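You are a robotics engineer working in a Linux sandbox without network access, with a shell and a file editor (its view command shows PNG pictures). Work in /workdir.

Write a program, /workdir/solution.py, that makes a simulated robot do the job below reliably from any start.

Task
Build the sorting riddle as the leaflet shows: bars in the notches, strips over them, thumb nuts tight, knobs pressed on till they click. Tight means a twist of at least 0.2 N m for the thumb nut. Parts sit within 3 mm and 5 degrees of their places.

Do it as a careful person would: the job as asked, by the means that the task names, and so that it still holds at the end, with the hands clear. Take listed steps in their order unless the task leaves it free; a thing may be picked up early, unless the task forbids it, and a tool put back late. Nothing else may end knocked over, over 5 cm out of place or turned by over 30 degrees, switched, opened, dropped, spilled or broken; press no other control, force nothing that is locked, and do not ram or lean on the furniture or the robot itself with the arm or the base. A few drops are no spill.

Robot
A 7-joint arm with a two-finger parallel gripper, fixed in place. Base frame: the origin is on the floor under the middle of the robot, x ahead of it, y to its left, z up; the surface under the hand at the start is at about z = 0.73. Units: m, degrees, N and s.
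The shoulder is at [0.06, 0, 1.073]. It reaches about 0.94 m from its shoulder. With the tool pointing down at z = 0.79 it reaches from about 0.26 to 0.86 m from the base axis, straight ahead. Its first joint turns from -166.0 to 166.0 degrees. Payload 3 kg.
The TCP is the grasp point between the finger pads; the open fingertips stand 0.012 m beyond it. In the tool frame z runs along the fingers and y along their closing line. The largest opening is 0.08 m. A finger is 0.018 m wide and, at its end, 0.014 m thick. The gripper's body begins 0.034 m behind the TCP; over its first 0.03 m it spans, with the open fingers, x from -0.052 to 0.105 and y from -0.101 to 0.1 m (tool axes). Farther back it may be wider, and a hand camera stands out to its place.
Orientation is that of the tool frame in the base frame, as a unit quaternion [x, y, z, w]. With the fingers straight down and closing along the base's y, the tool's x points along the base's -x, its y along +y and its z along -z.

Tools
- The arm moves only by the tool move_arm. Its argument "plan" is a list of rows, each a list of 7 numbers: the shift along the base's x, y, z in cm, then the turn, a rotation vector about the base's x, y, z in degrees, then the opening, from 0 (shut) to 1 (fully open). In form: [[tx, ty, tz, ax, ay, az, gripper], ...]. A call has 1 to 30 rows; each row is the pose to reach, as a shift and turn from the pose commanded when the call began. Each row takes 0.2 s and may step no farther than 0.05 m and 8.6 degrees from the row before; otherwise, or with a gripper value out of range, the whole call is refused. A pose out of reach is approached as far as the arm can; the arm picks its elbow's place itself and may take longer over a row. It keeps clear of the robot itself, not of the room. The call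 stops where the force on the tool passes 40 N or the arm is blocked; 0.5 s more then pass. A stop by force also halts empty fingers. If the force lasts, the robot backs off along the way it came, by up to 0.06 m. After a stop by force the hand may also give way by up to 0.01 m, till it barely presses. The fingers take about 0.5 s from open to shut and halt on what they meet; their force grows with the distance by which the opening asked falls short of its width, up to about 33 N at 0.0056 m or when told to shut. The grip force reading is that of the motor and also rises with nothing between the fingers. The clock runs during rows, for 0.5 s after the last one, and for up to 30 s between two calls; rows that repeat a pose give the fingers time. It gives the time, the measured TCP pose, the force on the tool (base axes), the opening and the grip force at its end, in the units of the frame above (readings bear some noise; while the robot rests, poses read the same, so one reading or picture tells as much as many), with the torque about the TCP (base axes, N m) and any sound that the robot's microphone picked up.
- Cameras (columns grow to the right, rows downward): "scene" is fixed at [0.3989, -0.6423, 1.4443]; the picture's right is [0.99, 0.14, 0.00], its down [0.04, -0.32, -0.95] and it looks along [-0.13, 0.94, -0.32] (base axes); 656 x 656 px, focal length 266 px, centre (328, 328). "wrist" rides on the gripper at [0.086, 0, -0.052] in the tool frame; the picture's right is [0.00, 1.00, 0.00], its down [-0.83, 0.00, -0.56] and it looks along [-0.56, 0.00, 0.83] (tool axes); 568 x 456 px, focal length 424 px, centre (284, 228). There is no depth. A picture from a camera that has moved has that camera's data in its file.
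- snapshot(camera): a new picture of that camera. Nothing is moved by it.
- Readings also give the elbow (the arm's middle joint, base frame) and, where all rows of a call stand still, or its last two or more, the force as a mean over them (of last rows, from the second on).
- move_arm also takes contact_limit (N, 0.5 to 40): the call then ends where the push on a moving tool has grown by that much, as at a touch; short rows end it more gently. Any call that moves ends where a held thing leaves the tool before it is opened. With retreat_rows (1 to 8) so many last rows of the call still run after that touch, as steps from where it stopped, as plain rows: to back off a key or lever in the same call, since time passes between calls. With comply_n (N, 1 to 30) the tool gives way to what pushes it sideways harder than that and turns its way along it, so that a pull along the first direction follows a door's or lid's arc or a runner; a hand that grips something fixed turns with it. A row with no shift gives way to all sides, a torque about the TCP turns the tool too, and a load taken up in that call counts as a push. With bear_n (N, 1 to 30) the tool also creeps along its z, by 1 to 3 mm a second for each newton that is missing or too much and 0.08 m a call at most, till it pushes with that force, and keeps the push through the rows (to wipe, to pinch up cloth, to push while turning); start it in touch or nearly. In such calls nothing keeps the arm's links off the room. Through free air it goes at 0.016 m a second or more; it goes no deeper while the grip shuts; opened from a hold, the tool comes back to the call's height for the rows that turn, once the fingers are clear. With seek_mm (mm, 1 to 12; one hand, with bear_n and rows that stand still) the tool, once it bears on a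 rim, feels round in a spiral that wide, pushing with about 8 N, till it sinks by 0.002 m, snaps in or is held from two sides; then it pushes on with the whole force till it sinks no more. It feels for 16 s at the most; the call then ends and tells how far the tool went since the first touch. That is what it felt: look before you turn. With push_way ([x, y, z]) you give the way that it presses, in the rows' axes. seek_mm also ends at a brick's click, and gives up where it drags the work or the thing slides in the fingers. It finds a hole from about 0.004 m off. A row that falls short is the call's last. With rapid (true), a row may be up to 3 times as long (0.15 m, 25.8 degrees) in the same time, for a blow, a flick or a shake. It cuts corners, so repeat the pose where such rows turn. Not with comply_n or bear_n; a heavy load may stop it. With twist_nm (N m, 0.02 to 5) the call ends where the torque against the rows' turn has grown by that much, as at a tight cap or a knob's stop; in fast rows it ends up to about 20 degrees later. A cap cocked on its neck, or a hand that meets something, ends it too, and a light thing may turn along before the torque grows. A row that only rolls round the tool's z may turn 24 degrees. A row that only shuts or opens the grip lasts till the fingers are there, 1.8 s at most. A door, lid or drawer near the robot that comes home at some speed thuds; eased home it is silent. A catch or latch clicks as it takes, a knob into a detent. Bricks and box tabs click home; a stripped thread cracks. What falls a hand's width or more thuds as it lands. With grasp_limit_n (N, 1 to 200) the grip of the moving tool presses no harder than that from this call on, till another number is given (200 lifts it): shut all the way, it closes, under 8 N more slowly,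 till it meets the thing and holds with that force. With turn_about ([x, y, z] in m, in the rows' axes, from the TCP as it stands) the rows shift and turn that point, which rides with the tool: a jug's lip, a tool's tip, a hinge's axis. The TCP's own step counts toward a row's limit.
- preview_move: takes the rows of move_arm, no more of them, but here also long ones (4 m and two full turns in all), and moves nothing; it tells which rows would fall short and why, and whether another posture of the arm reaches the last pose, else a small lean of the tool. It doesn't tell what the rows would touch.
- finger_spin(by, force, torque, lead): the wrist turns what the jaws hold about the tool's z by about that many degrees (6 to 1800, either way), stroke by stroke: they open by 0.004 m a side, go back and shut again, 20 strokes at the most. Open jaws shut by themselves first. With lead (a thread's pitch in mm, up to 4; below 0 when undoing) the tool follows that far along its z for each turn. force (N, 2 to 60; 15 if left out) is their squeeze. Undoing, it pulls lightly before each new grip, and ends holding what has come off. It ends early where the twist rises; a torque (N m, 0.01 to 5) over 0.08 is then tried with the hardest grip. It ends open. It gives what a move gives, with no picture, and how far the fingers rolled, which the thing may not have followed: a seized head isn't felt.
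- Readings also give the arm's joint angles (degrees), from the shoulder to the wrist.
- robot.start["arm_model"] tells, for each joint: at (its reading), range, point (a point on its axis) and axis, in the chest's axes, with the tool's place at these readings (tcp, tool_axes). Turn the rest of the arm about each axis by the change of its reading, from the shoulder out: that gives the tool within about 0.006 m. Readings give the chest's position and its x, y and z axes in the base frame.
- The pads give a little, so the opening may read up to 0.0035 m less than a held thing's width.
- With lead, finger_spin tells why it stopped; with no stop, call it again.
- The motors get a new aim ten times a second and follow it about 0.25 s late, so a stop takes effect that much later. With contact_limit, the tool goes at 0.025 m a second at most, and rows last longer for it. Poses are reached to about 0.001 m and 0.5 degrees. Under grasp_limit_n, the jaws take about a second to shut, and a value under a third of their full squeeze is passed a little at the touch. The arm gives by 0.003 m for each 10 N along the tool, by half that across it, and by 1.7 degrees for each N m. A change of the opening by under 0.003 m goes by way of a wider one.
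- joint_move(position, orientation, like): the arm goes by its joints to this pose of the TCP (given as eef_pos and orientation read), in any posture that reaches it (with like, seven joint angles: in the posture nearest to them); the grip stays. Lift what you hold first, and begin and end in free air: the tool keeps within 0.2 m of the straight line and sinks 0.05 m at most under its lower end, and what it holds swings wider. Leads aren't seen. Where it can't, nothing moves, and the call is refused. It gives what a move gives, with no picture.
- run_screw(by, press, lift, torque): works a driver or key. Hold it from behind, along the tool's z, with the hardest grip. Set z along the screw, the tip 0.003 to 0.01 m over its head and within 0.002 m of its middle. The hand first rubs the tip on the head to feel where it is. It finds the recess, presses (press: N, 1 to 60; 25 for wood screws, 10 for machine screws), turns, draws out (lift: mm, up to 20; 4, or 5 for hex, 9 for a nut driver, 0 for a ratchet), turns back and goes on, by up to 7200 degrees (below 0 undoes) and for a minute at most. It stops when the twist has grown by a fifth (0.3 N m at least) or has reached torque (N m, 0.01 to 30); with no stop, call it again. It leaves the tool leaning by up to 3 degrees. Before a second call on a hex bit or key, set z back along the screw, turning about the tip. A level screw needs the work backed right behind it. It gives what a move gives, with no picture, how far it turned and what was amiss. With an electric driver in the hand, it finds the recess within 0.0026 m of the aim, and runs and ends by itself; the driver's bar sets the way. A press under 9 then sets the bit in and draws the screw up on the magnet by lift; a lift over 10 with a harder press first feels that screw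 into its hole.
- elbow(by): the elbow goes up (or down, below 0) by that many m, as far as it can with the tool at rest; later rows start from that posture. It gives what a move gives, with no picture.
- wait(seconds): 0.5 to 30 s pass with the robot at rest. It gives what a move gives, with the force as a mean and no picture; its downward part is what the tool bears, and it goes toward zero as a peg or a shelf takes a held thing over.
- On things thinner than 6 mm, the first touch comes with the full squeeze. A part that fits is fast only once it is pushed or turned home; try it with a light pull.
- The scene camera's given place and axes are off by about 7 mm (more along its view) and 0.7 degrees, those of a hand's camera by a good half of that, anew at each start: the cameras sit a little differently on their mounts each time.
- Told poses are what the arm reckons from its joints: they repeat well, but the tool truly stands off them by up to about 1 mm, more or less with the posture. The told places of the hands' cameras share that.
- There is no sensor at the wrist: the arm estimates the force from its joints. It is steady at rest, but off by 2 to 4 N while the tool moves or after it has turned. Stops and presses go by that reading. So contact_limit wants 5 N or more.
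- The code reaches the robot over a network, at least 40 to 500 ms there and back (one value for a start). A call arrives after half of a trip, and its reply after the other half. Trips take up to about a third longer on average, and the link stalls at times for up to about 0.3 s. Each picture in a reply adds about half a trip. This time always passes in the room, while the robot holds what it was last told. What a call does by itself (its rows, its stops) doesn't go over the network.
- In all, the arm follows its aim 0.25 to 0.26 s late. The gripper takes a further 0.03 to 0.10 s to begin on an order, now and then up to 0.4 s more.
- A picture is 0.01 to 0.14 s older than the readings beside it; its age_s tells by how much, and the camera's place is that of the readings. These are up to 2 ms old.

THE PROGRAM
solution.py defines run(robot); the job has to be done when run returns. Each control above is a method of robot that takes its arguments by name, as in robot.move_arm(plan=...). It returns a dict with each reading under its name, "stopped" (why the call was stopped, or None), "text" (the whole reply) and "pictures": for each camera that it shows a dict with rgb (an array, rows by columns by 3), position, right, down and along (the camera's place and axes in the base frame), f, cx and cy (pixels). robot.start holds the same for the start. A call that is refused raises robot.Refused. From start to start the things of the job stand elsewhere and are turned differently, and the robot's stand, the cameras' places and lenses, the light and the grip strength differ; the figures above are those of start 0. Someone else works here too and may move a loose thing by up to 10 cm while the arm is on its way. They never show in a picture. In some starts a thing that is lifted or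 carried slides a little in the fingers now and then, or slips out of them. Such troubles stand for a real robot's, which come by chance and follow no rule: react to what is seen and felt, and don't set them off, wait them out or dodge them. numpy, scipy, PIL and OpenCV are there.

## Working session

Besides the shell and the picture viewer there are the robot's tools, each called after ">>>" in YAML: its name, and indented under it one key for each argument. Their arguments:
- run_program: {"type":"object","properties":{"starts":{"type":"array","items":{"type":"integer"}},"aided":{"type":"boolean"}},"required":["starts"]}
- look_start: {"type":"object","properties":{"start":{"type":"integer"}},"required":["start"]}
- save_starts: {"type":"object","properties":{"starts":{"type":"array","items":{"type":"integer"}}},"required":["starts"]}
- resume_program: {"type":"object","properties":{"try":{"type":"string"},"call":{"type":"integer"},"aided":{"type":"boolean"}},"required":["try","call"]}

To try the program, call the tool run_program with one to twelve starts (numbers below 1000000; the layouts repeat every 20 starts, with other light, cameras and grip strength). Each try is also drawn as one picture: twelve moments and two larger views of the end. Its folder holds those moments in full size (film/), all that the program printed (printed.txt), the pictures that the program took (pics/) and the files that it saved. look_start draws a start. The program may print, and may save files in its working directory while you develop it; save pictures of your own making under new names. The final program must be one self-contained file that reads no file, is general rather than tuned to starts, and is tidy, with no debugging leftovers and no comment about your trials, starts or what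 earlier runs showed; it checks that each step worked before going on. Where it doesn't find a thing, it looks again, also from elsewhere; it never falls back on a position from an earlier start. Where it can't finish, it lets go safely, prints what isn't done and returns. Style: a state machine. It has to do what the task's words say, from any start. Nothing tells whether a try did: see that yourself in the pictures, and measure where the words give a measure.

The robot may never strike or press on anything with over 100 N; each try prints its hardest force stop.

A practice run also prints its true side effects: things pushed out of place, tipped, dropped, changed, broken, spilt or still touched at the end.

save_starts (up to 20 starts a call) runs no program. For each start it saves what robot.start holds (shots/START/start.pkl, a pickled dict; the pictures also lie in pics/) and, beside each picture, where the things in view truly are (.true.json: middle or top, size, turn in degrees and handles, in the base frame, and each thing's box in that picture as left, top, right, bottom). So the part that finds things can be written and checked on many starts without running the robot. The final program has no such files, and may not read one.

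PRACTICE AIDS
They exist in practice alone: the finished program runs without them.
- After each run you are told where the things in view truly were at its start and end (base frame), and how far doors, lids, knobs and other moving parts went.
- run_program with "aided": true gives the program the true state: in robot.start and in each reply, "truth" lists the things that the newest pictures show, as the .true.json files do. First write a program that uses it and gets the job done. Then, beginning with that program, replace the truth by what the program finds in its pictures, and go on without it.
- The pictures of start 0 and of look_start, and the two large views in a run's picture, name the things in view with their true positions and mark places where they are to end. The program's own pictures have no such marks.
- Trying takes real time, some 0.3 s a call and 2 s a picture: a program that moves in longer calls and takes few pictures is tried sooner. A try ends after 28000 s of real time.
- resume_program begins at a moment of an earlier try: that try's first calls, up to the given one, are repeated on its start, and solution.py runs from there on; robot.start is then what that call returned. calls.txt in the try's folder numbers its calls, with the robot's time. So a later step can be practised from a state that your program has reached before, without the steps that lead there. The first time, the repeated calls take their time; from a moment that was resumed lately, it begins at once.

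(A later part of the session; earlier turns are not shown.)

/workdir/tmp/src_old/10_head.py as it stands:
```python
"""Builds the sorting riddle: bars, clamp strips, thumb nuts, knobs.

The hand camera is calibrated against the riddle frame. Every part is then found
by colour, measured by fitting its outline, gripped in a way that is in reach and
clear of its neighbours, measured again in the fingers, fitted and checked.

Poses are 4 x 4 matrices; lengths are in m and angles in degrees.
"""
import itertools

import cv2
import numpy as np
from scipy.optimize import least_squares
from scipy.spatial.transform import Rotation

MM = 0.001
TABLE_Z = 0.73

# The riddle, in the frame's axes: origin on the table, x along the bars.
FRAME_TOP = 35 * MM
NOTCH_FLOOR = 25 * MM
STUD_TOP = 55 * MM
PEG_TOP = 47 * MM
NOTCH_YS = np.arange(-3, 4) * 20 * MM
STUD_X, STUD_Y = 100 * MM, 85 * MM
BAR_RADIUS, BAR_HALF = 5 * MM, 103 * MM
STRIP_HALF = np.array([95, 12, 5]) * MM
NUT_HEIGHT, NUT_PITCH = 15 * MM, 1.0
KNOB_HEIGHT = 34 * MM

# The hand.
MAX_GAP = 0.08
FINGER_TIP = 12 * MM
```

```bash
cd /workdir && ls src dev runs | head -80 && cat dev/b.sh dev/patch.py && cat src/10_head.py src/20_geometry.py src/30_arm.py
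```

```text
dev:
b.sh
base.py
dbg.py
e1.py
e10.py
e2.py
e3.py
e4.py
e5.py
e6.py
e7.py
e8.py
e9.py
patch.py
v0.py

runs:
002_start1
003_start1
004_start1
006_start1
007_start1
008_start1
009_start1
010_start1
011_start1
012_start1
013_start1
014_start1
015_start1
016_start0
016_start1
016_start2
016_start3
016_start4
016_start5
016_start6
016_start7
016_start8
016_start9
017_start10
017_start11
017_start12
017_start13
017_start14
017_start15
017_start16
017_start17
017_start18
017_start19
018_start16
018_start3
018_start5

src:
10_head.py
20_geometry.py
30_arm.py
40_camera.py
50_shapes.py
60_eyes.py
70_bench.py
80_job.py
#!/bin/bash
# b.sh [clean | extra python line]
cd /workdir
if [ "$1" = clean ]; then cat src/*.py > solution.py; else (cat src/*.py dev/patch.py; echo "$1") > solution.py; fi
python3 -c "import solution"


# ======== dev instrumentation (not in the final file)
import pickle, time, sys, traceback
np.set_printoptions(precision=2,suppress=True,linewidth=170)
LOG=[]; J=[None]; T0=time.time(); OUT=[]
def say(*a):
    j=J[0]; OUT.append('%5.0f '%(j.arm.reply['clock'] if j else 0)+' '.join(str(x) for x in a))
_print=print
def print(*a): _print(*a); say('!!',*a)
_look=Eyes.look
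def look(self):
    v=_look(self); j=J[0]; b=j.bench
    LOG.append(dict(state=STATE[0],seat=j.seat and j.seat.name,jpg=cv2.imencode('.png',v.rgb.astype(np.uint8))[1],f=v.focal,tcp=v.tool,gap=v.gap,mount=v.mount,frame=b.frame,leaflet=b.leaflet,rest=b.rest,held=j.held,
        parts=[(p.kind.name,p.pose.copy(),p.seat and p.seat.name,p is j.part) for p in b.parts],table=self.table_colour,clock=self.arm.reply['clock'],joints=self.arm.reply['joint angles']))
    v.index=len(LOG)-1
    return v
Eyes.look=look
_refine=refine
def refine(views,outline,guess,spread,reaches,covers=()):
    P,sh=_refine(views,outline,guess,spread,reaches,covers); d=inverse(guess)@P
    name={id(k.outline):k.name for k in (BAR,STRIP,NUT,KNOB)}.get(id(outline),'frame' if outline is frame_outline else 'other')
    say('   fit',name,'v%d'%views[-1].index,'n%d'%len(views),d[:3,3]*1000,rotation_vector(d),'%.2f'%sh); return P,sh
_read=Arm.read
def read(self,reply):
    _read(self,reply)
    h=[l for l in reply.get('text','').split('\n') if l.startswith('heard')]
    if J[0] and (reply.get('stopped') or h): say('   stop',(reply.get('stopped') or '')[:70],h,self.tcp[:3,3]*1000,'F',self.force,'gap',self.gap)
Arm.read=read
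_lower=Job.lower
def lower(self,h):
    r=_lower(self,h); say('   lowered to %.1f'%(r*1000),'F',self.arm.force); return r
Job.lower=lower
STATE=['']
STOP_AT=None
def wrap(name):
    f=getattr(Job,name)
    def g(self,*a):
        STATE[0]=name; say(name,self.seat.name if self.seat else '','t%.0f'%(time.time()-T0))
        if name==STOP_AT: return None
        r=f(self,*a)
        if name=='pick' and self.held is not None: say('   held',self.held[:3,3]*1000,rotation_vector(DOWN@self.held),'gap',self.arm.gap,self.arm.reply['grip_force'],'polar',self.arm.polar(self.arm.tcp),'stretch %.3f'%self.arm.stretch(self.arm.tcp),self.arm.reply['joint angles'])
        if name=='calibrate': d=inverse(NOMINAL_MOUNT)@self.eyes.mount; say('   mount',d[:3,3]*1000,rotation_vector(d),'frame',self.bench.frame[:3,3]*1000,heading(self.bench.frame[:,0]))
        if name=='take_stock':
            for p in self.bench.parts: say('   part',p.kind.name,p.pose[:3,3]*1000)
        return r
    setattr(Job,name,g)
for n in 'survey calibrate take_stock pick park carry line_up lay_bar lay_strip start_nut tighten press_knob check_seat inspect recover search'.split(): wrap(n)
def run(robot):
    j=Job(robot); J[0]=j
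    try: j.run()
    except Exception: print(traceback.format_exc())
    finally:
        pickle.dump(LOG,open('log.pkl','wb')); open('trace.txt','w').write('\n'.join(OUT)+'\n'); _print('real %.0f s'%(time.time()-T0))
"""Builds the sorting riddle: bars, clamp strips, thumb nuts, knobs.

The hand camera sweeps the table and is calibrated against the riddle frame. Each part
is then found by its colour, measured by fitting its outline, gripped in a way that is in
reach and clear of its neighbours, measured again in the fingers, fitted and checked.

Poses are 4 x 4 matrices; lengths are in m and angles in degrees, unless mm are named.
"""
import copy
import itertools
from dataclasses import dataclass
from typing import Callable, NamedTuple, Optional

import cv2
import numpy as np
from scipy.optimize import least_squares
from scipy.spatial.transform import Rotation

MM = 0.001
TABLE_Z = 0.73
MAX_GAP = 0.08


class Trouble(Exception):
    """A step went wrong in a way that a fresh look and another attempt may mend."""


class GiveUp(Exception):
    """The job cannot be finished."""


# ---------------------------------------------------------------- geometry

def pose(position=(0, 0, 0), rotation=np.eye(3)):
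    matrix = np.eye(4)
    matrix[:3, :3], matrix[:3, 3] = rotation, position
    return matrix


def shift(x=0.0, y=0.0, z=0.0):
    return pose((x, y, z))


def turn(x=0.0, y=0.0, z=0.0):
    """The turn by a rotation vector."""
    return pose(rotation=Rotation.from_rotvec([x, y, z], degrees=True).as_matrix())


def inverse(matrix):
    rotation = matrix[:3, :3].T
    return pose(-rotation @ matrix[:3, 3], rotation)


def apply(matrix, points):
    return np.asarray(points) @ matrix[:3, :3].T + matrix[:3, 3]


def rotation_vector(matrix):
    return Rotation.from_matrix(matrix[:3, :3]).as_rotvec(degrees=True)


def difference(start, end):
    """The shift and the turn, in the base's axes, from one pose to another."""
    return end[:3, 3] - start[:3, 3], rotation_vector(end @ inverse(start))


def displaced(start, offset, rotation=(0, 0, 0)):
    """A pose shifted and turned on the spot, in the base's axes."""
    return pose(start[:3, 3] + offset, turn(*rotation)[:3, :3] @ start[:3, :3])


def raised(start, height):
    return shift(z=height) @ start


def heading(vector):
    return np.degrees(np.arctan2(vector[1], vector[0]))


def unit(vectors):
    return vectors / np.linalg.norm(vectors, axis=-1, keepdims=True)


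def distance(a, b):
    """The distance between two poses."""
    return np.linalg.norm(a[:3, 3] - b[:3, 3])


def tilt(matrix):
    """How far a pose's z axis leans from the upright."""
    return np.degrees(np.arccos(np.clip(matrix[2, 2], -1, 1)))


def boxes(*corners):
    """Boxes as an array of lowest and highest corners, from opposite corners in mm."""
    return np.sort(np.array(corners, float), axis=1) * MM


def skin(solid, spacing):
    """Points all over the faces of boxes."""
    faces = []
    for low, high in solid:
        grid = np.stack(np.meshgrid(*[np.linspace(a, b, int((b - a) / spacing) + 2)
                                      for a, b in zip(low, high)]), -1).reshape(-1, 3)
        faces.append(grid[((grid == low) | (grid == high)).any(1)])
    return np.vstack(faces)


def gap_to(points, solid, enough):
    """The least distance from points to boxes, or enough if it is more than that."""
    near = ((points > solid[:, 0].min(0) - enough) & (points < solid[:, 1].max(0) + enough)).all(1)
    outside = np.maximum(solid[:, 0] - points[near, None], points[near, None] - solid[:, 1])
    return np.linalg.norm(outside.clip(0), axis=2).min(initial=enough)


def hidden(points, eye, solid, margin):
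    """Which points lie behind one of the boxes, grown by the margin, seen from the eye."""
    ray = (eye - points)[:, None] + 1e-12
    a = (solid[:, 0] - margin - points[:, None]) / ray
    b = (solid[:, 1] + margin - points[:, None]) / ray
    enter, leave = np.minimum(a, b).max(2), np.maximum(a, b).min(2)
    return ((enter < leave) & (leave > 0) & (enter < 1)).any(1)


DOWN = turn(y=180)


# ---------------------------------------------------------------- the arm

def finger_boxes(gap):
    """The fingers in the tool's axes; they grow thicker towards the palm."""
    inner = gap / 2 / MM
    return boxes(*[((-width, side * inner, front), (width, side * (inner + thickness), back))
                   for side in (1, -1)
                   for width, thickness, front, back in ((9, 14.5, 12, -6), (10, 21, -6, -16), (11, 27, -16, -34))])


HAND_SKIN = np.vstack([
    skin(boxes(((-34, -103, -32), (34, 103, -100)),       # palm
               ((66, -19, -36), (108, 19, -100)),         # camera
               ((34, -19, -55), (66, 19, -100)),          # its stalk
               ((-54, -45, -42), (-34, 45, -100))), 10 * MM),
    skin(boxes(((-60, -60, -100), (60, 60, -260))), 25 * MM)])
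WRIST_SKIN = 0.075 * unit(skin(boxes(((-1, -1, -1), (1, 1, 1))), 0.4 * MM))


class Arm:
    """Moves the tool to poses, and keeps track of the pose last commanded."""

    ROWS_PER_CALL = 24
    ROW_TURN = 8.0
    SPIN_RANGE = (-100.0, 196.0)
    EASY_STRETCH, FULL_STRETCH = 0.700, 0.716

    def __init__(self, robot):
        self.robot = robot
        self.shoulder = np.add(robot.start["chest position"], robot.start["arm_model"]["point"][0])
        self.heard = ""
        self.read(robot.start)
        self.aim = self.tcp
        self.opening = min(self.gap, MAX_GAP)

    def read(self, reply):
        self.reply = reply
        self.tcp = pose(reply["eef_pos"], Rotation.from_quat(reply["orientation"]).as_matrix())
        self.gap = reply["finger_gap"]
        self.force = np.array(reply.get("mean force", reply["ft_force"]))
        self.heard += "".join(line for line in reply.get("text", "").splitlines() if line.startswith("heard"))

    def follow(self, path, openings=None, **options):
        """Runs through poses a row apart. Returns why it stopped early, or None."""
        steps = list(zip(path, openings or [self.opening] * len(path)))
        for first in range(0, len(steps), self.ROWS_PER_CALL):
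            plan = []
            for target, self.opening in steps[first:first + self.ROWS_PER_CALL]:
                offset, rotation = difference(self.aim, target)
                plan.append([float(value) for value in (*offset * 100, *rotation, self.opening / MAX_GAP)])
            self.read(self.robot.move_arm(plan=plan, **options))
            if self.reply["stopped"]:
                self.aim = self.tcp
                return self.reply["stopped"]
            self.aim = target
        return None

    def line(self, start, end, step):
        offset, rotation = difference(start, end)
        count = int(max(np.linalg.norm(offset) / step, np.linalg.norm(rotation) / self.ROW_TURN)) + 1
        return [displaced(start, offset * k / count, rotation * k / count) for k in range(1, count + 1)]

    def move(self, target, step=0.02, **options):
        return self.follow(self.line(self.aim, target, step), **options)

    def grip(self, gap):
        return self.follow([self.aim], [gap])

    def rest(self):
        self.read(self.robot.wait(seconds=0.5))

    def settle(self, target):
        """Goes to a pose and trims the aim till the tool reads as being there."""
        self.move(target, step=0.01)
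        for _ in range(3):
            offset, rotation = difference(self.tcp, target)
            if np.linalg.norm(offset[:2]) < 0.3 * MM and np.linalg.norm(rotation) < 0.2:
                break
            self.move(displaced(self.aim, 0.7 * offset, 0.7 * rotation))

    def seek(self):
        """Feels round for the way on to a stud or peg that the held part bears on."""
        self.read(self.robot.move_arm(plan=[[0.0] * 7] * 3, bear_n=6, seek_mm=3, push_way=[0.0, 0.0, -1.0]))
        self.aim = self.tcp

    def polar(self, tool):
        """A pose as azimuth, radius and height round the shoulder, lean (two values) and spin."""
        reach = tool[:3, 3] - self.shoulder
        azimuth = heading(reach)
        local = turn(z=-azimuth) @ tool @ DOWN
        axis = np.cross([0, 0, 1], local[:3, 2])
        lean = axis / max(np.linalg.norm(axis), 1e-9) * tilt(local)
        least = np.mean(self.SPIN_RANGE) - 180
        spin = (heading((turn(*-lean) @ local)[:3, 0]) - least) % 360 + least
        return np.array([azimuth, np.hypot(*reach[:2]), tool[2, 3], lean[0], lean[1], spin])

    def from_polar(self, azimuth, radius, height, lean_x=0.0, lean_y=0.0, spin=0.0):
        return (shift(*self.shoulder[:2]) @ turn(z=azimuth) @ shift(radius, 0, height)
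                @ turn(lean_x, lean_y) @ turn(z=spin) @ DOWN)

    def spin(self, tool):
        return self.polar(tool)[5]

    def arc(self, start, end, inward=0.0, step=0.035):
        """A path round the shoulder, bowed in towards it, on which the wrist stays within its range."""
        a, b = self.polar(start), self.polar(end)

        def at(share):
            return self.from_polar(*(a + (b - a) * share - [0, inward * np.sin(np.pi * share), 0, 0, 0, 0]))

        steps = [difference(at(k / 8), at((k + 1) / 8)) for k in range(8)]
        rows = 8 * max(max(np.linalg.norm(o) / step, np.linalg.norm(r) / self.ROW_TURN) for o, r in steps)
        return [at(share) for share in np.linspace(0, 1, int(rows) + 2)[1:]]

    def wrist(self, tool):
        """Where the wrist joint is for a pose of the tool."""
        flange, axis = apply(tool, [0, 0, -0.207]), tool[:3, 2]
        inward = self.shoulder - flange
        return flange + 0.088 * unit(inward - axis * (inward @ axis))

    def stretch(self, tool):
        return np.linalg.norm(self.wrist(tool) - self.shoulder)

    def reaches(self, tool):
        low, high = self.SPIN_RANGE
        return 0.2 < self.stretch(tool) < self.FULL_STRETCH and low < self.spin(tool) < high

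    def body(self, tool, gap):
        """Points on the fingers, the hand and the wrist."""
        hand = np.vstack([skin(finger_boxes(gap), 4 * MM), HAND_SKIN])
        return np.vstack([apply(tool, hand), self.wrist(tool) + WRIST_SKIN])
```

```bash
cd /workdir && cat src/40_camera.py src/50_shapes.py
```

```text
# ---------------------------------------------------------------- pictures

NOMINAL_MOUNT = shift(0.0864, 0, -0.0512) @ turn(y=-34.24) @ turn(z=90)

# Tests on log ratios to the table's colour: red over green, blue over green, brightness.
COLOURS = {
    "table": lambda red, blue, light: (abs(red) < 0.13) & (abs(blue) < 0.13),
    "wood": lambda red, blue, light: (red > 0.3) & (red < 0.7) & (blue < -0.08) & (blue > -0.6) & (light > -0.3),
    "pale": lambda red, blue, light: (red > 0.1) & (red < 0.4) & (blue > 0) & (blue < 0.35) & (light > 0.1),
    "blue": lambda red, blue, light: (red < 0.1) & (blue > 0.33),
    "brass": lambda red, blue, light: (red > 0.05) & (blue < -0.1 - np.minimum(1.1 * red, 0.55)),
    "red": lambda red, blue, light: (red > 0.7) & (blue > -0.05),
}


class View:
    """A picture of the hand camera, with the tool's pose, the camera's mount and the jaws' gap."""

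    def __init__(self, picture, tool, mount, gap):
        self.rgb = picture["rgb"].astype(np.float32)
        self.size = np.array(self.rgb.shape[1::-1])
        self.focal = picture["f"]
        self.centre = np.array([picture["cx"], picture["cy"]]) - 0.5
        self.tool, self.mount, self.gap = tool, mount, gap

    @property
    def pose(self):
        return self.tool @ self.mount

    def pixels(self, points):
        """Projects points that are given in the camera's axes."""
        return points[..., :2] / np.maximum(points[..., 2:], 1e-3) * self.focal + self.centre

    def project(self, points):
        return self.pixels(apply(inverse(self.pose), points))

    def on_level(self, pixels, height):
        """Where the rays through pixels meet a level plane."""
        flat = (np.asarray(pixels, float) - self.centre) / self.focal
        rays = np.concatenate([flat, np.ones_like(flat[..., :1])], -1) @ self.pose[:3, :3].T
        eye = self.pose[:3, 3]
        return eye + rays * ((height - eye[2]) / np.minimum(rays[..., 2:], -1e-3))

    def shows(self, points, covers, finger_margin):
        """Which points are in the picture, and behind neither a finger nor a cover (pose, boxes)."""
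        pixels = self.project(points)
        seen = (pixels > 2).all(1) & (pixels < self.size - 3).all(1)
        for where, solid, margin in [(self.tool, finger_boxes(self.gap), finger_margin),
                                     *[(*cover, 0.5 * MM) for cover in covers]]:
            local = inverse(where)
            seen[seen] = ~hidden(apply(local, points[seen]), apply(local, self.pose[:3, 3]), solid, margin)
        return seen

    def trace(self, pixels, normals, reach):
        """The strongest step of colour along each normal: its offset, and whether there is one."""
        offsets = np.arange(-reach - 1, reach + 1.25, 0.5)
        along = normals[:, ::-1] * [1, -1]
        profile = 0
        for slide in (-1.5, -0.5, 0.5, 1.5):
            grid = (pixels + along * slide)[:, None] + normals[:, None] * offsets[:, None]
            profile = profile + cv2.remap(self.rgb, grid.astype(np.float32), None, cv2.INTER_CUBIC,
                                          borderMode=cv2.BORDER_REPLICATE) / 4
        steps = np.linalg.norm(profile[:, 2:] - profile[:, :-2], axis=2)
        offsets = offsets[2:-2]
        left, middle, right = steps[:, :-2], steps[:, 1:-1], steps[:, 2:]
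        peaks = np.where((middle >= left) & (middle >= right), middle, 0)
        best = (peaks * (1 - 0.5 * (offsets / reach) ** 2)).argmax(1)
        left, middle, right, peaks = (v[np.arange(len(best)), best] for v in (left, middle, right, peaks))
        between = 0.5 * (left - right) / np.minimum(left - 2 * middle + right, -1e-6)
        return offsets[best] + 0.5 * np.clip(between, -1, 1), peaks > 6


def fit(views, outline, place, spread, reaches, covers=()):
    """Fits a thing's outline to the edges in pictures, searching as many pixels as the reaches say.

    outline(eye) gives edge points and their directions in the thing's axes. place(x, view)
    gives the thing's pose in the camera's axes for the unknowns x, which start at 0 and are
    expected within spread. Returns x and the share of the outline that lies on an edge.
    """
    scaled, share = np.zeros(len(spread)), 0.0
    for reach in reaches:
        matches, expected = [], 0
        for view in views:
            placed = place(scaled * spread, view)
            points, directions = outline(inverse(placed)[:3, 3])
            seen = view.shows(apply(view.pose @ placed, points), covers, (0.5 + 0.1 * reach) * MM)
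            if not seen.any():
                continue
            points, directions = points[seen], directions[seen]
            pixels = view.pixels(apply(placed, points))
            along = view.pixels(apply(placed, points + directions * 0.1 * MM)) - pixels
            normals = unit(along[:, ::-1] * [1, -1] + 1e-9)
            offsets, found = view.trace(pixels, normals, reach)
            slack = 0.9 + 0.2 * MM * view.focal / apply(placed, points)[:, 2]
            matches.append((view, points[found], (pixels + normals * offsets[:, None])[found],
                            normals[found] / slack[found, None]))
            expected += len(points)
        count = sum(len(match[1]) for match in matches)
        if count < 10:
            return scaled * spread, 0.0
        scale, weight = max(reach / 7, 0.35), min(np.sqrt(25 * len(matches) / count), 1)

        def misses(x):
            return np.concatenate([((view.pixels(apply(place(x * spread, view), points)) - edges) * normals).sum(1)
                                   for view, points, edges, normals in matches])

        def costs(x):
            miss = misses(x) / scale
            return np.concatenate([weight * np.sign(miss) * np.sqrt(np.log1p(miss ** 2)), x])

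        scaled = least_squares(costs, scaled, method="lm", max_nfev=25 * len(spread), ftol=1e-5).x
        share = (np.abs(misses(scaled)) < 1).sum() / expected
    return scaled * spread, share


def nudge(x):
    """The pose for a shift in mm and a rotation vector."""
    return shift(*x[:3] * MM) @ turn(*x[3:])


def refine(views, outline, guess, spread, reaches, covers=()):
    """A thing's pose, fitted from a guess that is off by about spread (mm and degrees, its own axes)."""
    x, share = fit(views, outline, lambda x, view: inverse(view.pose) @ guess @ nudge(x),
                   np.array(spread, float), reaches, covers)
    return guess @ nudge(x), share


class Pattern(NamedTuple):
    """How a thing looks from above: rectangles (x0, x1, y0, y1 in mm) of a colour within a plain surround."""
    colour: str
    patches: list
    surround: tuple
    yaws: range
    cell: float = 2 * MM

    def covers(self, rectangle, x, y):
        x0, x1, y0, y1 = np.multiply(rectangle, MM)
        return (x >= x0) & (x <= x1) & (y >= y0) & (y <= y1)

    @property
    def radius(self):
        return np.hypot(max(np.abs(self.surround[:2])), max(np.abs(self.surround[2:]))) * MM

    def stencil(self, yaw):
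        half = int(self.radius / self.cell)
        y, x = np.mgrid[-half:half + 1, -half:half + 1] * self.cell
        x, y, _ = apply(turn(z=-yaw), np.stack([x, y, 0 * x], -1)).transpose(2, 0, 1)
        on = np.any([self.covers(patch, x, y) for patch in self.patches], axis=0)
        off = self.covers(self.surround, x, y) & ~on
        return (on / on.sum() - off / off.sum()).astype(np.float32) / 2


# ---------------------------------------------------------------- shapes (given in mm)

def edges(*segments):
    """Points and directions along straight edges, each given as start, end and count."""
    points = [np.linspace(start, end, count) for start, end, count in segments]
    directions = [np.tile(unit(np.subtract(end, start)), (count, 1)) for start, end, count in segments]
    return np.vstack(points) * MM, np.vstack(directions)


def ring(radius, z, x=0.0):
    """Points and directions of a level circle."""
    count = int(12 + 3 * radius)
    angles = (np.arange(count) + 0.5) * 2 * np.pi / count
    cos, sin, zero = np.cos(angles), np.sin(angles), np.zeros(count)
    return np.c_[x + radius * cos, radius * sin, zero + z] * MM, np.c_[-sin, cos, zero]


def joined(*outlines):
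    return tuple(np.vstack(part) for part in zip(*outlines))


def only(outline, keep):
    return outline[0][keep], outline[1][keep]


def placed_outline(outline, where):
    """The outline function of a shape that stands at a pose."""
    def moved(eye):
        points, directions = outline(apply(inverse(where), eye))
        return apply(where, points), directions @ where[:3, :3].T
    return moved


def boxy_outline(all_edges, solid):
    """The outline function of a shape made of boxes."""
    return lambda eye: only(all_edges, ~hidden(all_edges[0], eye, solid, -0.4 * MM))


def turned_outline(profile, creases=()):
    """The outline function of a shape turned about z, from (radius, z) corners, bottom to top."""
    corners = np.array([(0, profile[0][1]), *profile, (0, profile[-1][1])], float)
    normals = unit(np.diff(corners, axis=0)[:, ::-1] * [1, -1])

    def outline(eye):
        eye_radius, eye_z = np.hypot(*eye[:2]) / MM, eye[2] / MM
        pieces = [ring(*crease) for crease in creases]
        for corner, below, above in zip(corners[1:], normals, normals[1:]):
            points, directions = ring(*corner)
            sight = np.c_[points[:, :2] @ eye[:2] / (corner[0] * MM ** 2), np.full(len(points), eye_z)] - corner
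            pieces.append(only((points, directions), (sight @ below > 0) != (sight @ above > 0)))
        for low, high, (outward, upward) in zip(corners, corners[1:], normals):
            bound = outward * low[0] - upward * (eye_z - low[1])
            if abs(bound) < outward * eye_radius:
                for side in (1, -1):
                    around = turn(z=heading(eye) + side * np.degrees(np.arccos(bound / outward / eye_radius)))
                    ends = apply(around, np.insert([0.97 * low + 0.03 * high, 0.03 * low + 0.97 * high], 1, 0, 1))
                    pieces.append(edges((*ends, int(1.5 * np.sqrt(np.linalg.norm(high - low)) ** 1.2) + 1)))
        points, directions = joined(*pieces)
        ray = points[:, None] / MM + unit(eye - points)[:, None] * np.arange(1.5, 36, 1.5)[:, None]
        radii = np.interp(ray[..., 2], corners[:, 1], corners[:, 0], left=0, right=0)
        return only((points, directions), (np.hypot(ray[..., 0], ray[..., 1]) > radii - 0.3).all(1))

    return outline


def turned_solid(*steps):
    """Boxes that roughly fill upright cylinders, each given as radius, lowest and highest z."""
    return boxes(*[((-x * radius, -y * radius, low), (x * radius, y * radius, high))
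                   for radius, low, high in steps for x, y in ((1, 0.4), (0.8, 0.8), (0.4, 1))])


SIGNS = list(itertools.product((1, -1), repeat=2))

# The frame: its origin is on the table, and its x runs along the bars.
FRAME_TOP = 35 * MM
FRAME_SOLID = boxes(*[box for s in (1, -1) for box in (
    ((-112, s * 75, 0), (112, s * 95, 35)),                                             # rail
    ((s * 88, -95, 0), (s * 112, 95, 25)),                                              # end piece
    ((s * 104, -95, 0), (s * 112, 95, 35)),
    ((s * 88, 65.3, 0), (s * 112, 95, 35)),
    ((s * 88, -65.3, 0), (s * 112, -95, 35)),
    *[((s * 88, y - 4.7, 0), (s * 112, y + 4.7, 32.5)) for y in range(-50, 51, 20)],    # teeth
    *[((s * 88, y - 2.1, 0), (s * 112, y + 2.1, 35)) for y in range(-50, 51, 20)],
    ((-80, s * 95, 0), (80, s * 116, 14)),                                              # battens
    ((s * 112, -68, 0), (s * 133, 68, 14)),
    ((-3, s * 82, 35), (3, s * 88, 49)),                                                # peg
    ((s * 97, 82, 35), (s * 103, 88, 55)),                                              # studs
    ((s * 97, -82, 35), (s * 103, -88, 55)))])
FRAME_RIM = edges(*[edge for s in (1, -1) for edge in (
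    ((-110, s * 95, 35), (110, s * 95, 35), 74),
    ((s * 112, -93, 35), (s * 112, 93, 35), 62),
    ((-86, s * 75, 35), (86, s * 75, 35), 56),
    ((-84, s * 75, 0), (84, s * 75, 0), 20),
    ((s * 88, -71, 0), (s * 88, 71, 0), 20))])
FRAME_DETAIL = edges(*[edge for s, t in SIGNS for edge in (
    ((s * 112, t * 95, 3), (s * 112, t * 95, 32), 8),
    *[((s * 104, y + t, 35), (s * 104, y + 3 * t, 35), 2) for y in range(-60, 61, 20)],
    *[((s * 88, y + t, 25), (s * 88, y + 3 * t, 25), 2) for y in range(-60, 61, 20)],
    *[((s * 91, y + t * 7.9, 35), (s * 101, y + t * 7.9, 35), 3) for y in range(-60, 61, 20)],
    *[((s * 91, y + t * 5.3, 32.5), (s * 101, y + t * 5.3, 32.5), 3) for y in range(-60, 61, 20)])])
frame_rim = boxy_outline(FRAME_RIM, FRAME_SOLID)
frame_outline = boxy_outline(joined(FRAME_RIM, FRAME_DETAIL), FRAME_SOLID)
FRAME_PATTERN = Pattern("wood", [(-112, 112, 75, 95), (-112, 112, -95, -75), (88, 112, -95, 95), (-112, -88, -95, 95)],
                        (-125, 125, -108, 108), range(0, 180, 3), 3 * MM)

# The leaflet: its origin is the middle of its lower edge; y runs up the board, which leans back.
LEAFLET_LEAN = turn(x=60)
LEAFLET_SOLID = boxes(((-215, -60, -200), (215, 300, 1)))
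LEAFLET_EDGES = edges(((-205, 0, 0), (205, 0, 0), 60), *[((x, 5, 0), (x, 290, 0), 40) for x in (-210, 210)])
LEAFLET_PATTERN = Pattern("pale", [(-210, 210, 0, 50)], (-250, 250, -40, 50), range(0, 360, 3), 5 * MM)

# The bars' rest: its origin is on the table, and its x runs along the bars.
REST_SOLID = boxes(((-75, -122, 0), (75, 122, 8)), *[((s * 60, -122, 0), (s * 70, 122, 22)) for s in (1, -1)])
REST_HEIGHT = 18 * MM


class Kind(NamedTuple):
    """A kind of part. Its origin is its middle; a long part lies along x, a round one stands along z."""
    name: str
    size: np.ndarray
    outline: Callable
    solid: np.ndarray
    pattern: Pattern
    depth: float        # how far its middle lies beyond the TCP when it is held
    hover: float        # how high over its seat it is lined up

    @property
    def long(self):
        return self.size[0] > 2 * self.size[1]


STRIP_SOLID = boxes(((-95, -12, -5), (95, 12, 5)))
STRIP_EDGES = joined(edges(*[edge for s, t in SIGNS for edge in (
    ((-93, s * 12, t * 5), (93, s * 12, t * 5), 40),
    ((s * 95, -10.5, t * 5), (s * 95, 10.5, t * 5), 10))]))

BAR = Kind("bar", np.array([206, 10, 10]) * MM,
           placed_outline(turned_outline([(5, -103), (5, 103)]), turn(y=90)),
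           boxes(((-103, -5, -3), (103, 5, 3)), ((-103, -3, -5), (103, 3, 5))),
           Pattern("pale", [(-103, 103, -4, 4)], (-115, 115, -14, 14), range(0, 180, 2)), 8 * MM, 22 * MM)
STRIP = Kind("clamp strip", np.array([190, 24, 10]) * MM,
             boxy_outline(STRIP_EDGES, STRIP_SOLID), STRIP_SOLID,
             Pattern("blue", [(-95, 95, -12, 12)], (-107, 107, -22, 22), range(0, 180, 2)), 9 * MM, 26 * MM)
NUT = Kind("thumb nut", np.array([26, 26, 15]) * MM,
           turned_outline([(7, -7.5), (7, -2.5), (12.9, -2.5), (12.9, 7.5)], creases=[(3.1, 7.5)]),
           turned_solid((13, -7.5, 7.5)),
           Pattern("brass", [(-11, 11, -11, 11)], (-21, 21, -21, 21), range(1)), 7.5 * MM, 18 * MM)
KNOB = Kind("knob", np.array([28, 28, 34]) * MM,
            turned_outline([(9.2, -17), (9.2, -1), (14, 2.5), (14, 14), (13, 16), (11, 17)]),
            turned_solid((9.5, -17, 0), (14, 0, 17)),
            Pattern("red", [(-12, 12, -12, 12)], (-24, 24, -24, 24), range(1)), 12 * MM, 22 * MM)


@dataclass(eq=False)
class Seat:
    """A part's place in the riddle, in the frame's axes."""
    kind: Kind
    place: np.ndarray
    name: str


@dataclass(eq=False)
class Part:
    kind: Kind
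    pose: np.ndarray
    seat: Optional[Seat] = None


def riddle_seats():
    """All places, in the leaflet's order."""
    places = [(BAR, [shift(0, y * MM, 30 * MM) for y in range(-60, 61, 20)]),
              (STRIP, [shift(s * 100 * MM, 0, 40 * MM) @ turn(z=90) for s in (1, -1)]),
              (NUT, [shift(s * 100 * MM, t * 85 * MM, 52.5 * MM) for s, t in ((1, 1), (-1, -1), (1, -1), (-1, 1))]),
              (KNOB, [shift(0, s * 85 * MM, 52.3 * MM) for s in (1, -1)])]
    return [Seat(kind, place, f"{kind.name} {number}")
            for kind, poses in places for number, place in enumerate(poses, 1)]
```

```bash
cd /workdir && cat src/60_eyes.py src/70_bench.py
```

```text
# ---------------------------------------------------------------- seeing

class Eyes:
    """Takes pictures with the hand camera and finds things in them."""

    def __init__(self, arm):
        self.arm = arm
        self.mount = NOMINAL_MOUNT
        self.table_colour = None

    def look(self):
        self.arm.rest()
        picture = self.arm.robot.snapshot(camera="wrist")["pictures"]["wrist"]
        return View(picture, self.arm.tcp, self.mount, self.arm.gap)

    def learn_table_colour(self, views):
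        pixels = np.vstack([view.rgb[::4, ::4].reshape(-1, 3) for view in views]) + 2
        green = (pixels[:, 1] > 1.04 * pixels[:, 0]) & (pixels[:, 1] > 1.02 * pixels[:, 2])
        self.table_colour = np.median(pixels[green] if green.any() else pixels, axis=0)

    def mask(self, view, colour):
        red, green, blue = np.log((cv2.blur(view.rgb, (2, 2)) + 2) / self.table_colour).transpose(2, 0, 1)
        return COLOURS[colour](red - green, blue - green, green).astype(np.float32)

    def silhouette(self, view, colour):
        """A copy of the view that shows only where the colour is."""
        plain = copy.copy(view)
        plain.rgb = np.dstack([cv2.GaussianBlur(self.mask(view, colour), (0, 0), 1.2) * 100] * 3)
        return plain

    def evidence(self, views, colour, points, covers=()):
        """For a grid of points on one level: 1 where the colour shows, -1 where not, 0 where unseen."""
        total = seen_by = 0
        for view in views:
            coarse = np.mgrid[0:view.size[1]:6, 0:view.size[0]:6][::-1].transpose(1, 2, 0) + 2.5
            open_sight = view.shows(view.on_level(coarse.reshape(-1, 2), points[0, 0, 2]), covers, 3 * MM)
            open_sight = cv2.resize(open_sight.reshape(coarse.shape[:2]).astype(np.float32), view.size.tolist())
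            layers = np.dstack([(2 * self.mask(view, colour) - 1) * open_sight, open_sight])
            layers = cv2.remap(layers, view.project(points).astype(np.float32), None, cv2.INTER_LINEAR)
            total, seen_by = total + layers[..., 0], seen_by + layers[..., 1]
        return total / np.maximum(seen_by, 1)

    def sightings(self, views, pattern, height, covers=(), count=1, least=0.3):
        """Poses on a level plane at which the pictures match a pattern, best first."""
        corners = np.vstack([view.on_level(np.array(SIGNS).clip(0) * view.size, height) for view in views])
        corners = (corners - self.arm.shoulder)[:, :2].clip(-1.1, 1.1) + self.arm.shoulder[:2]
        (x0, y0), (x1, y1) = corners.min(0), corners.max(0)
        y, x = np.mgrid[y0:y1:pattern.cell, x0:x1:pattern.cell]
        points = np.dstack([x, y, np.full_like(x, height)])
        field = self.evidence(views, pattern.colour, points, covers)
        scores, yaws = np.full(x.shape, -1.0), np.zeros(x.shape)
        for yaw in pattern.yaws:
            score = cv2.filter2D(field, -1, pattern.stencil(yaw), borderType=cv2.BORDER_CONSTANT)
            yaws[score > scores] = yaw
            scores = np.maximum(scores, score)
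        found = []
        while len(found) < count and scores.max() > least:
            peak = np.unravel_index(scores.argmax(), scores.shape)
            found.append(shift(*points[peak]) @ turn(z=yaws[peak]))
            local = apply(inverse(found[-1]), points)
            scores[pattern.covers(pattern.surround, local[..., 0], local[..., 1])] = -1
        return found

    def calibrate(self, views, frame):
        """Fits the camera's mount and the frame's pose together. Returns that pose and the fit's share."""
        middle = shift(z=FRAME_TOP)
        marks = [(view, view.project(seen[:3, 3])) for view in views
                 for seen in self.sightings([view], FRAME_PATTERN, (frame @ middle)[2, 3], least=0.45)]
        spread = np.array([4, 4, 4, 0.5, 0.5, 0.5, 10, 10, 0.7, 0, 0, 2])

        def place(x, view):
            return inverse(view.tool @ self.mount @ nudge(x[:6])) @ frame @ nudge(x[6:])

        def misses(x):
            return np.concatenate([x, *[(view.pixels((place(x * spread, view) @ middle)[:3, 3]) - pixel) / 3
                                        for view, pixel in marks]])

        x = least_squares(misses, np.zeros(12), loss="soft_l1").x * spread
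        for outline, reaches in ((None, ()), (frame_rim, (12, 8, 5)), (frame_outline, (3, 2))):
            if outline:
                x, share = fit(views, outline, place, spread, reaches)
            self.mount, frame = self.mount @ nudge(x[:6]), frame @ nudge(x[6:])
            for view in views:
                view.mount = self.mount
        return frame, share


# ---------------------------------------------------------------- planning

class Bench:
    """What is known of the things on the table."""

    def __init__(self):
        self.frame = self.leaflet = self.rest = None
        self.parts = []

    @property
    def level(self):
        return TABLE_Z if self.frame is None else self.frame[2, 3]

    def loose(self, kind):
        return [part for part in self.parts if part.kind is kind and part.seat is None]

    def fixtures(self):
        things = ((self.frame, FRAME_SOLID), (self.leaflet, LEAFLET_SOLID), (self.rest, REST_SOLID))
        return [thing for thing in things if thing[0] is not None]

    def solids(self, but=None):
        return self.fixtures() + [(part.pose, part.kind.solid) for part in self.parts if part is not but]

    def clearance(self, points, but=None, enough=0.02):
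        """How near points come to any thing but one part."""
        return min([enough] + [gap_to(apply(inverse(where), points), solid, enough)
                               for where, solid in self.solids(but)])


class Grip(NamedTuple):
    """A way to take a part: the part's pose is first turned round in itself, then the tool goes to hold."""
    part: Part
    around: np.ndarray
    hold: np.ndarray
    jaws: float

    @property
    def tool(self):
        return self.part.pose @ self.around @ self.hold


def ways_to_hold(kind):
    """Cost, turn of the part in itself and the tool's pose on it, cheapest first."""
    ways = []
    if kind.long:
        # Off the middle, so that the camera sees the part's near end.
        for flip, offset, roll, pitch in itertools.product(
                (0, 180), (66, 57, 48, 39, 30, 18), (0, 7, -7, 13, -13, 19, -19), (0, 10, -10)):
            ways.append(((66 - offset) / 7 + abs(roll) / 3 + abs(pitch), turn(z=flip) @ turn(x=roll),
                         shift(offset * MM - kind.size[0] / 2) @ turn(y=pitch) @ DOWN @ shift(z=-kind.depth)))
    else:
        for spin, lean in itertools.product(range(0, 360, 15), (0, 10, 20, 28, 34, 40, 45, -10, -20)):
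            ways.append((12 * bool(lean) + abs(lean) / 5, turn(z=spin),
                         shift(z=kind.depth - 5 * MM) @ turn(y=lean) @ DOWN @ shift(z=-5 * MM)))
    return sorted(ways, key=lambda way: way[0])


class Planner:
    """Chooses grips, poses and paths that are in reach and keep clear of things."""

    BEST_SPIN = 120.0

    def __init__(self, arm, bench):
        self.arm, self.bench = arm, bench
        self.failed_poses = []

    def strain(self, tool, jaws, part):
        """The cost of having the tool at a pose; infinite if it is out of reach or touches something."""
        if not self.arm.reaches(tool):
            return np.inf
        body = self.arm.body(tool, jaws)
        clearance = self.bench.clearance(body, part)
        if clearance < 0.8 * MM or body[:, 2].min() < self.bench.level:
            return np.inf
        failures = sum(distance(tool, pose_) < 6 * MM and np.linalg.norm(difference(tool, pose_)[1]) < 25
                       for pose_ in self.failed_poses)
        return (max(self.arm.stretch(tool) - self.arm.EASY_STRETCH, 0) / (1.5 * MM)
                + max(3.5 * MM - clearance, 0) / (0.2 * MM) + max(10 * MM - clearance, 0) / (4 * MM)
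                + abs(self.arm.spin(tool) - self.BEST_SPIN) / 100 + 8 * failures)

    def grip(self, parts):
        """The best grip on any of some parts, or None."""
        best, least = None, np.inf
        for cost, around, hold in ways_to_hold(parts[0].kind):
            for part, (spare, extra) in itertools.product(parts, ((12 * MM, 0), (7 * MM, 2))):
                price = cost + extra + np.linalg.norm(part.pose[:3, 3] - self.arm.shoulder)
                if price >= least:
                    continue
                grip = Grip(part, around, hold, part.kind.size[1] + spare)
                tips = apply(grip.tool, skin(finger_boxes(grip.jaws), 1.0))[:, 2].min()
                lifted = raised(grip.tool, max(self.bench.level + 1.3 * MM - tips, 0))
                price += self.strain(lifted, grip.jaws, part)
                if price < least:
                    best, least = grip._replace(hold=inverse(part.pose @ around) @ lifted), price
        return best

    def turn_at_seat(self, seat, part, held):
        """The best of the turns in which a held part fits its seat, or None."""
        def cost(around):
            tool = raised(self.bench.frame @ seat.place @ around @ inverse(held), 0.6 * seat.kind.hover)
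            return self.strain(tool, part.kind.size[1] + 12 * MM, part)

        best = min((turn(z=angle) for angle in range(0, 360, 180 if seat.kind.long else 15)), key=cost)
        return best if np.isfinite(cost(best)) else None

    def free_places(self, part):
        """Poses with room all round for a part to be set down in, within easy reach, nearest first."""
        kind = part.kind
        grid = part.pose[:2, 3] + np.mgrid[-15:16, -15:16].reshape(2, -1).T * 0.025
        reach = np.linalg.norm(grid - self.arm.shoulder[:2], axis=1)
        grid = grid[(reach > 0.38) & (reach < 0.75)]
        footprint = skin(kind.solid, 0.02)
        for x, y in sorted(grid, key=lambda spot: np.linalg.norm(spot - part.pose[:2, 3])):
            yaw = heading(part.pose[:, 0]) + heading([x, y] - self.arm.shoulder[:2]) - self.arm.polar(part.pose)[0]
            place = shift(x, y, self.bench.level + kind.size[2] / 2) @ turn(z=yaw)
            if self.bench.clearance(apply(place, footprint), part, enough=0.04) > 0.03:
                yield place

    def route(self, target, part=None, held=None):
        """The lowest clear path to a pose: up, round the shoulder and down. None if there is none."""
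        start, jaws = self.arm.aim, max(self.arm.gap, self.arm.opening)
        load = np.empty((0, 3)) if held is None else apply(held, skin(part.kind.solid, 6 * MM))

        def clear(tool):
            points = np.vstack([self.arm.body(tool, jaws), apply(tool, load)])
            return (self.arm.stretch(tool) < self.arm.FULL_STRETCH and points[:, 2].min() > self.bench.level + 0.011
                    and self.bench.clearance(points, None if held is None else part) > 0.011)

        for rise, inward in itertools.product((0, 0.012, 0.025, 0.04, 0.06, 0.08, 0.11, 0.15, 0.2), (0, 0.06, 0.14)):
            height = max(start[2, 3], target[2, 3]) + rise
            up, over = raised(start, height - start[2, 3]), raised(target, height - target[2, 3])
            if all(clear(tool) for tool in [up, *self.arm.arc(up, over, inward, step=0.015)]):
                return (self.arm.line(start, up, 0.025) + self.arm.arc(up, over, inward)
                        + self.arm.line(over, target, 0.025))
        return None

    def viewpoint(self, point, spin, mount, away):
        """A pose of the tool from which the camera looks at a point, or None."""
        for lean in (10, 0, 20, -12, 30):
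            tool = turn(z=heading(point - self.arm.shoulder) + spin) @ turn(y=lean) @ DOWN
            tool = pose(point, (tool @ mount)[:3, :3]) @ shift(z=-away) @ inverse(mount)
            if self.arm.reaches(tool) and self.bench.clearance(self.arm.body(tool, MAX_GAP)) > 0.015:
                return tool
        return None

    def stroke_range(self, tool, jaws, part):
        """How far the tool may roll back and on from a pose, in whole rows of a stroke."""
        def room(step):
            rows, spin = 0, self.arm.spin(tool)
            while -85 < spin - step * (rows + 1) < 180 and self.bench.clearance(
                    self.arm.body(tool @ turn(z=step * (rows + 1)), jaws), part) > 6 * MM:
                rows += 1
            return rows

        return room(-STROKE_ROW), room(STROKE_ROW)
```

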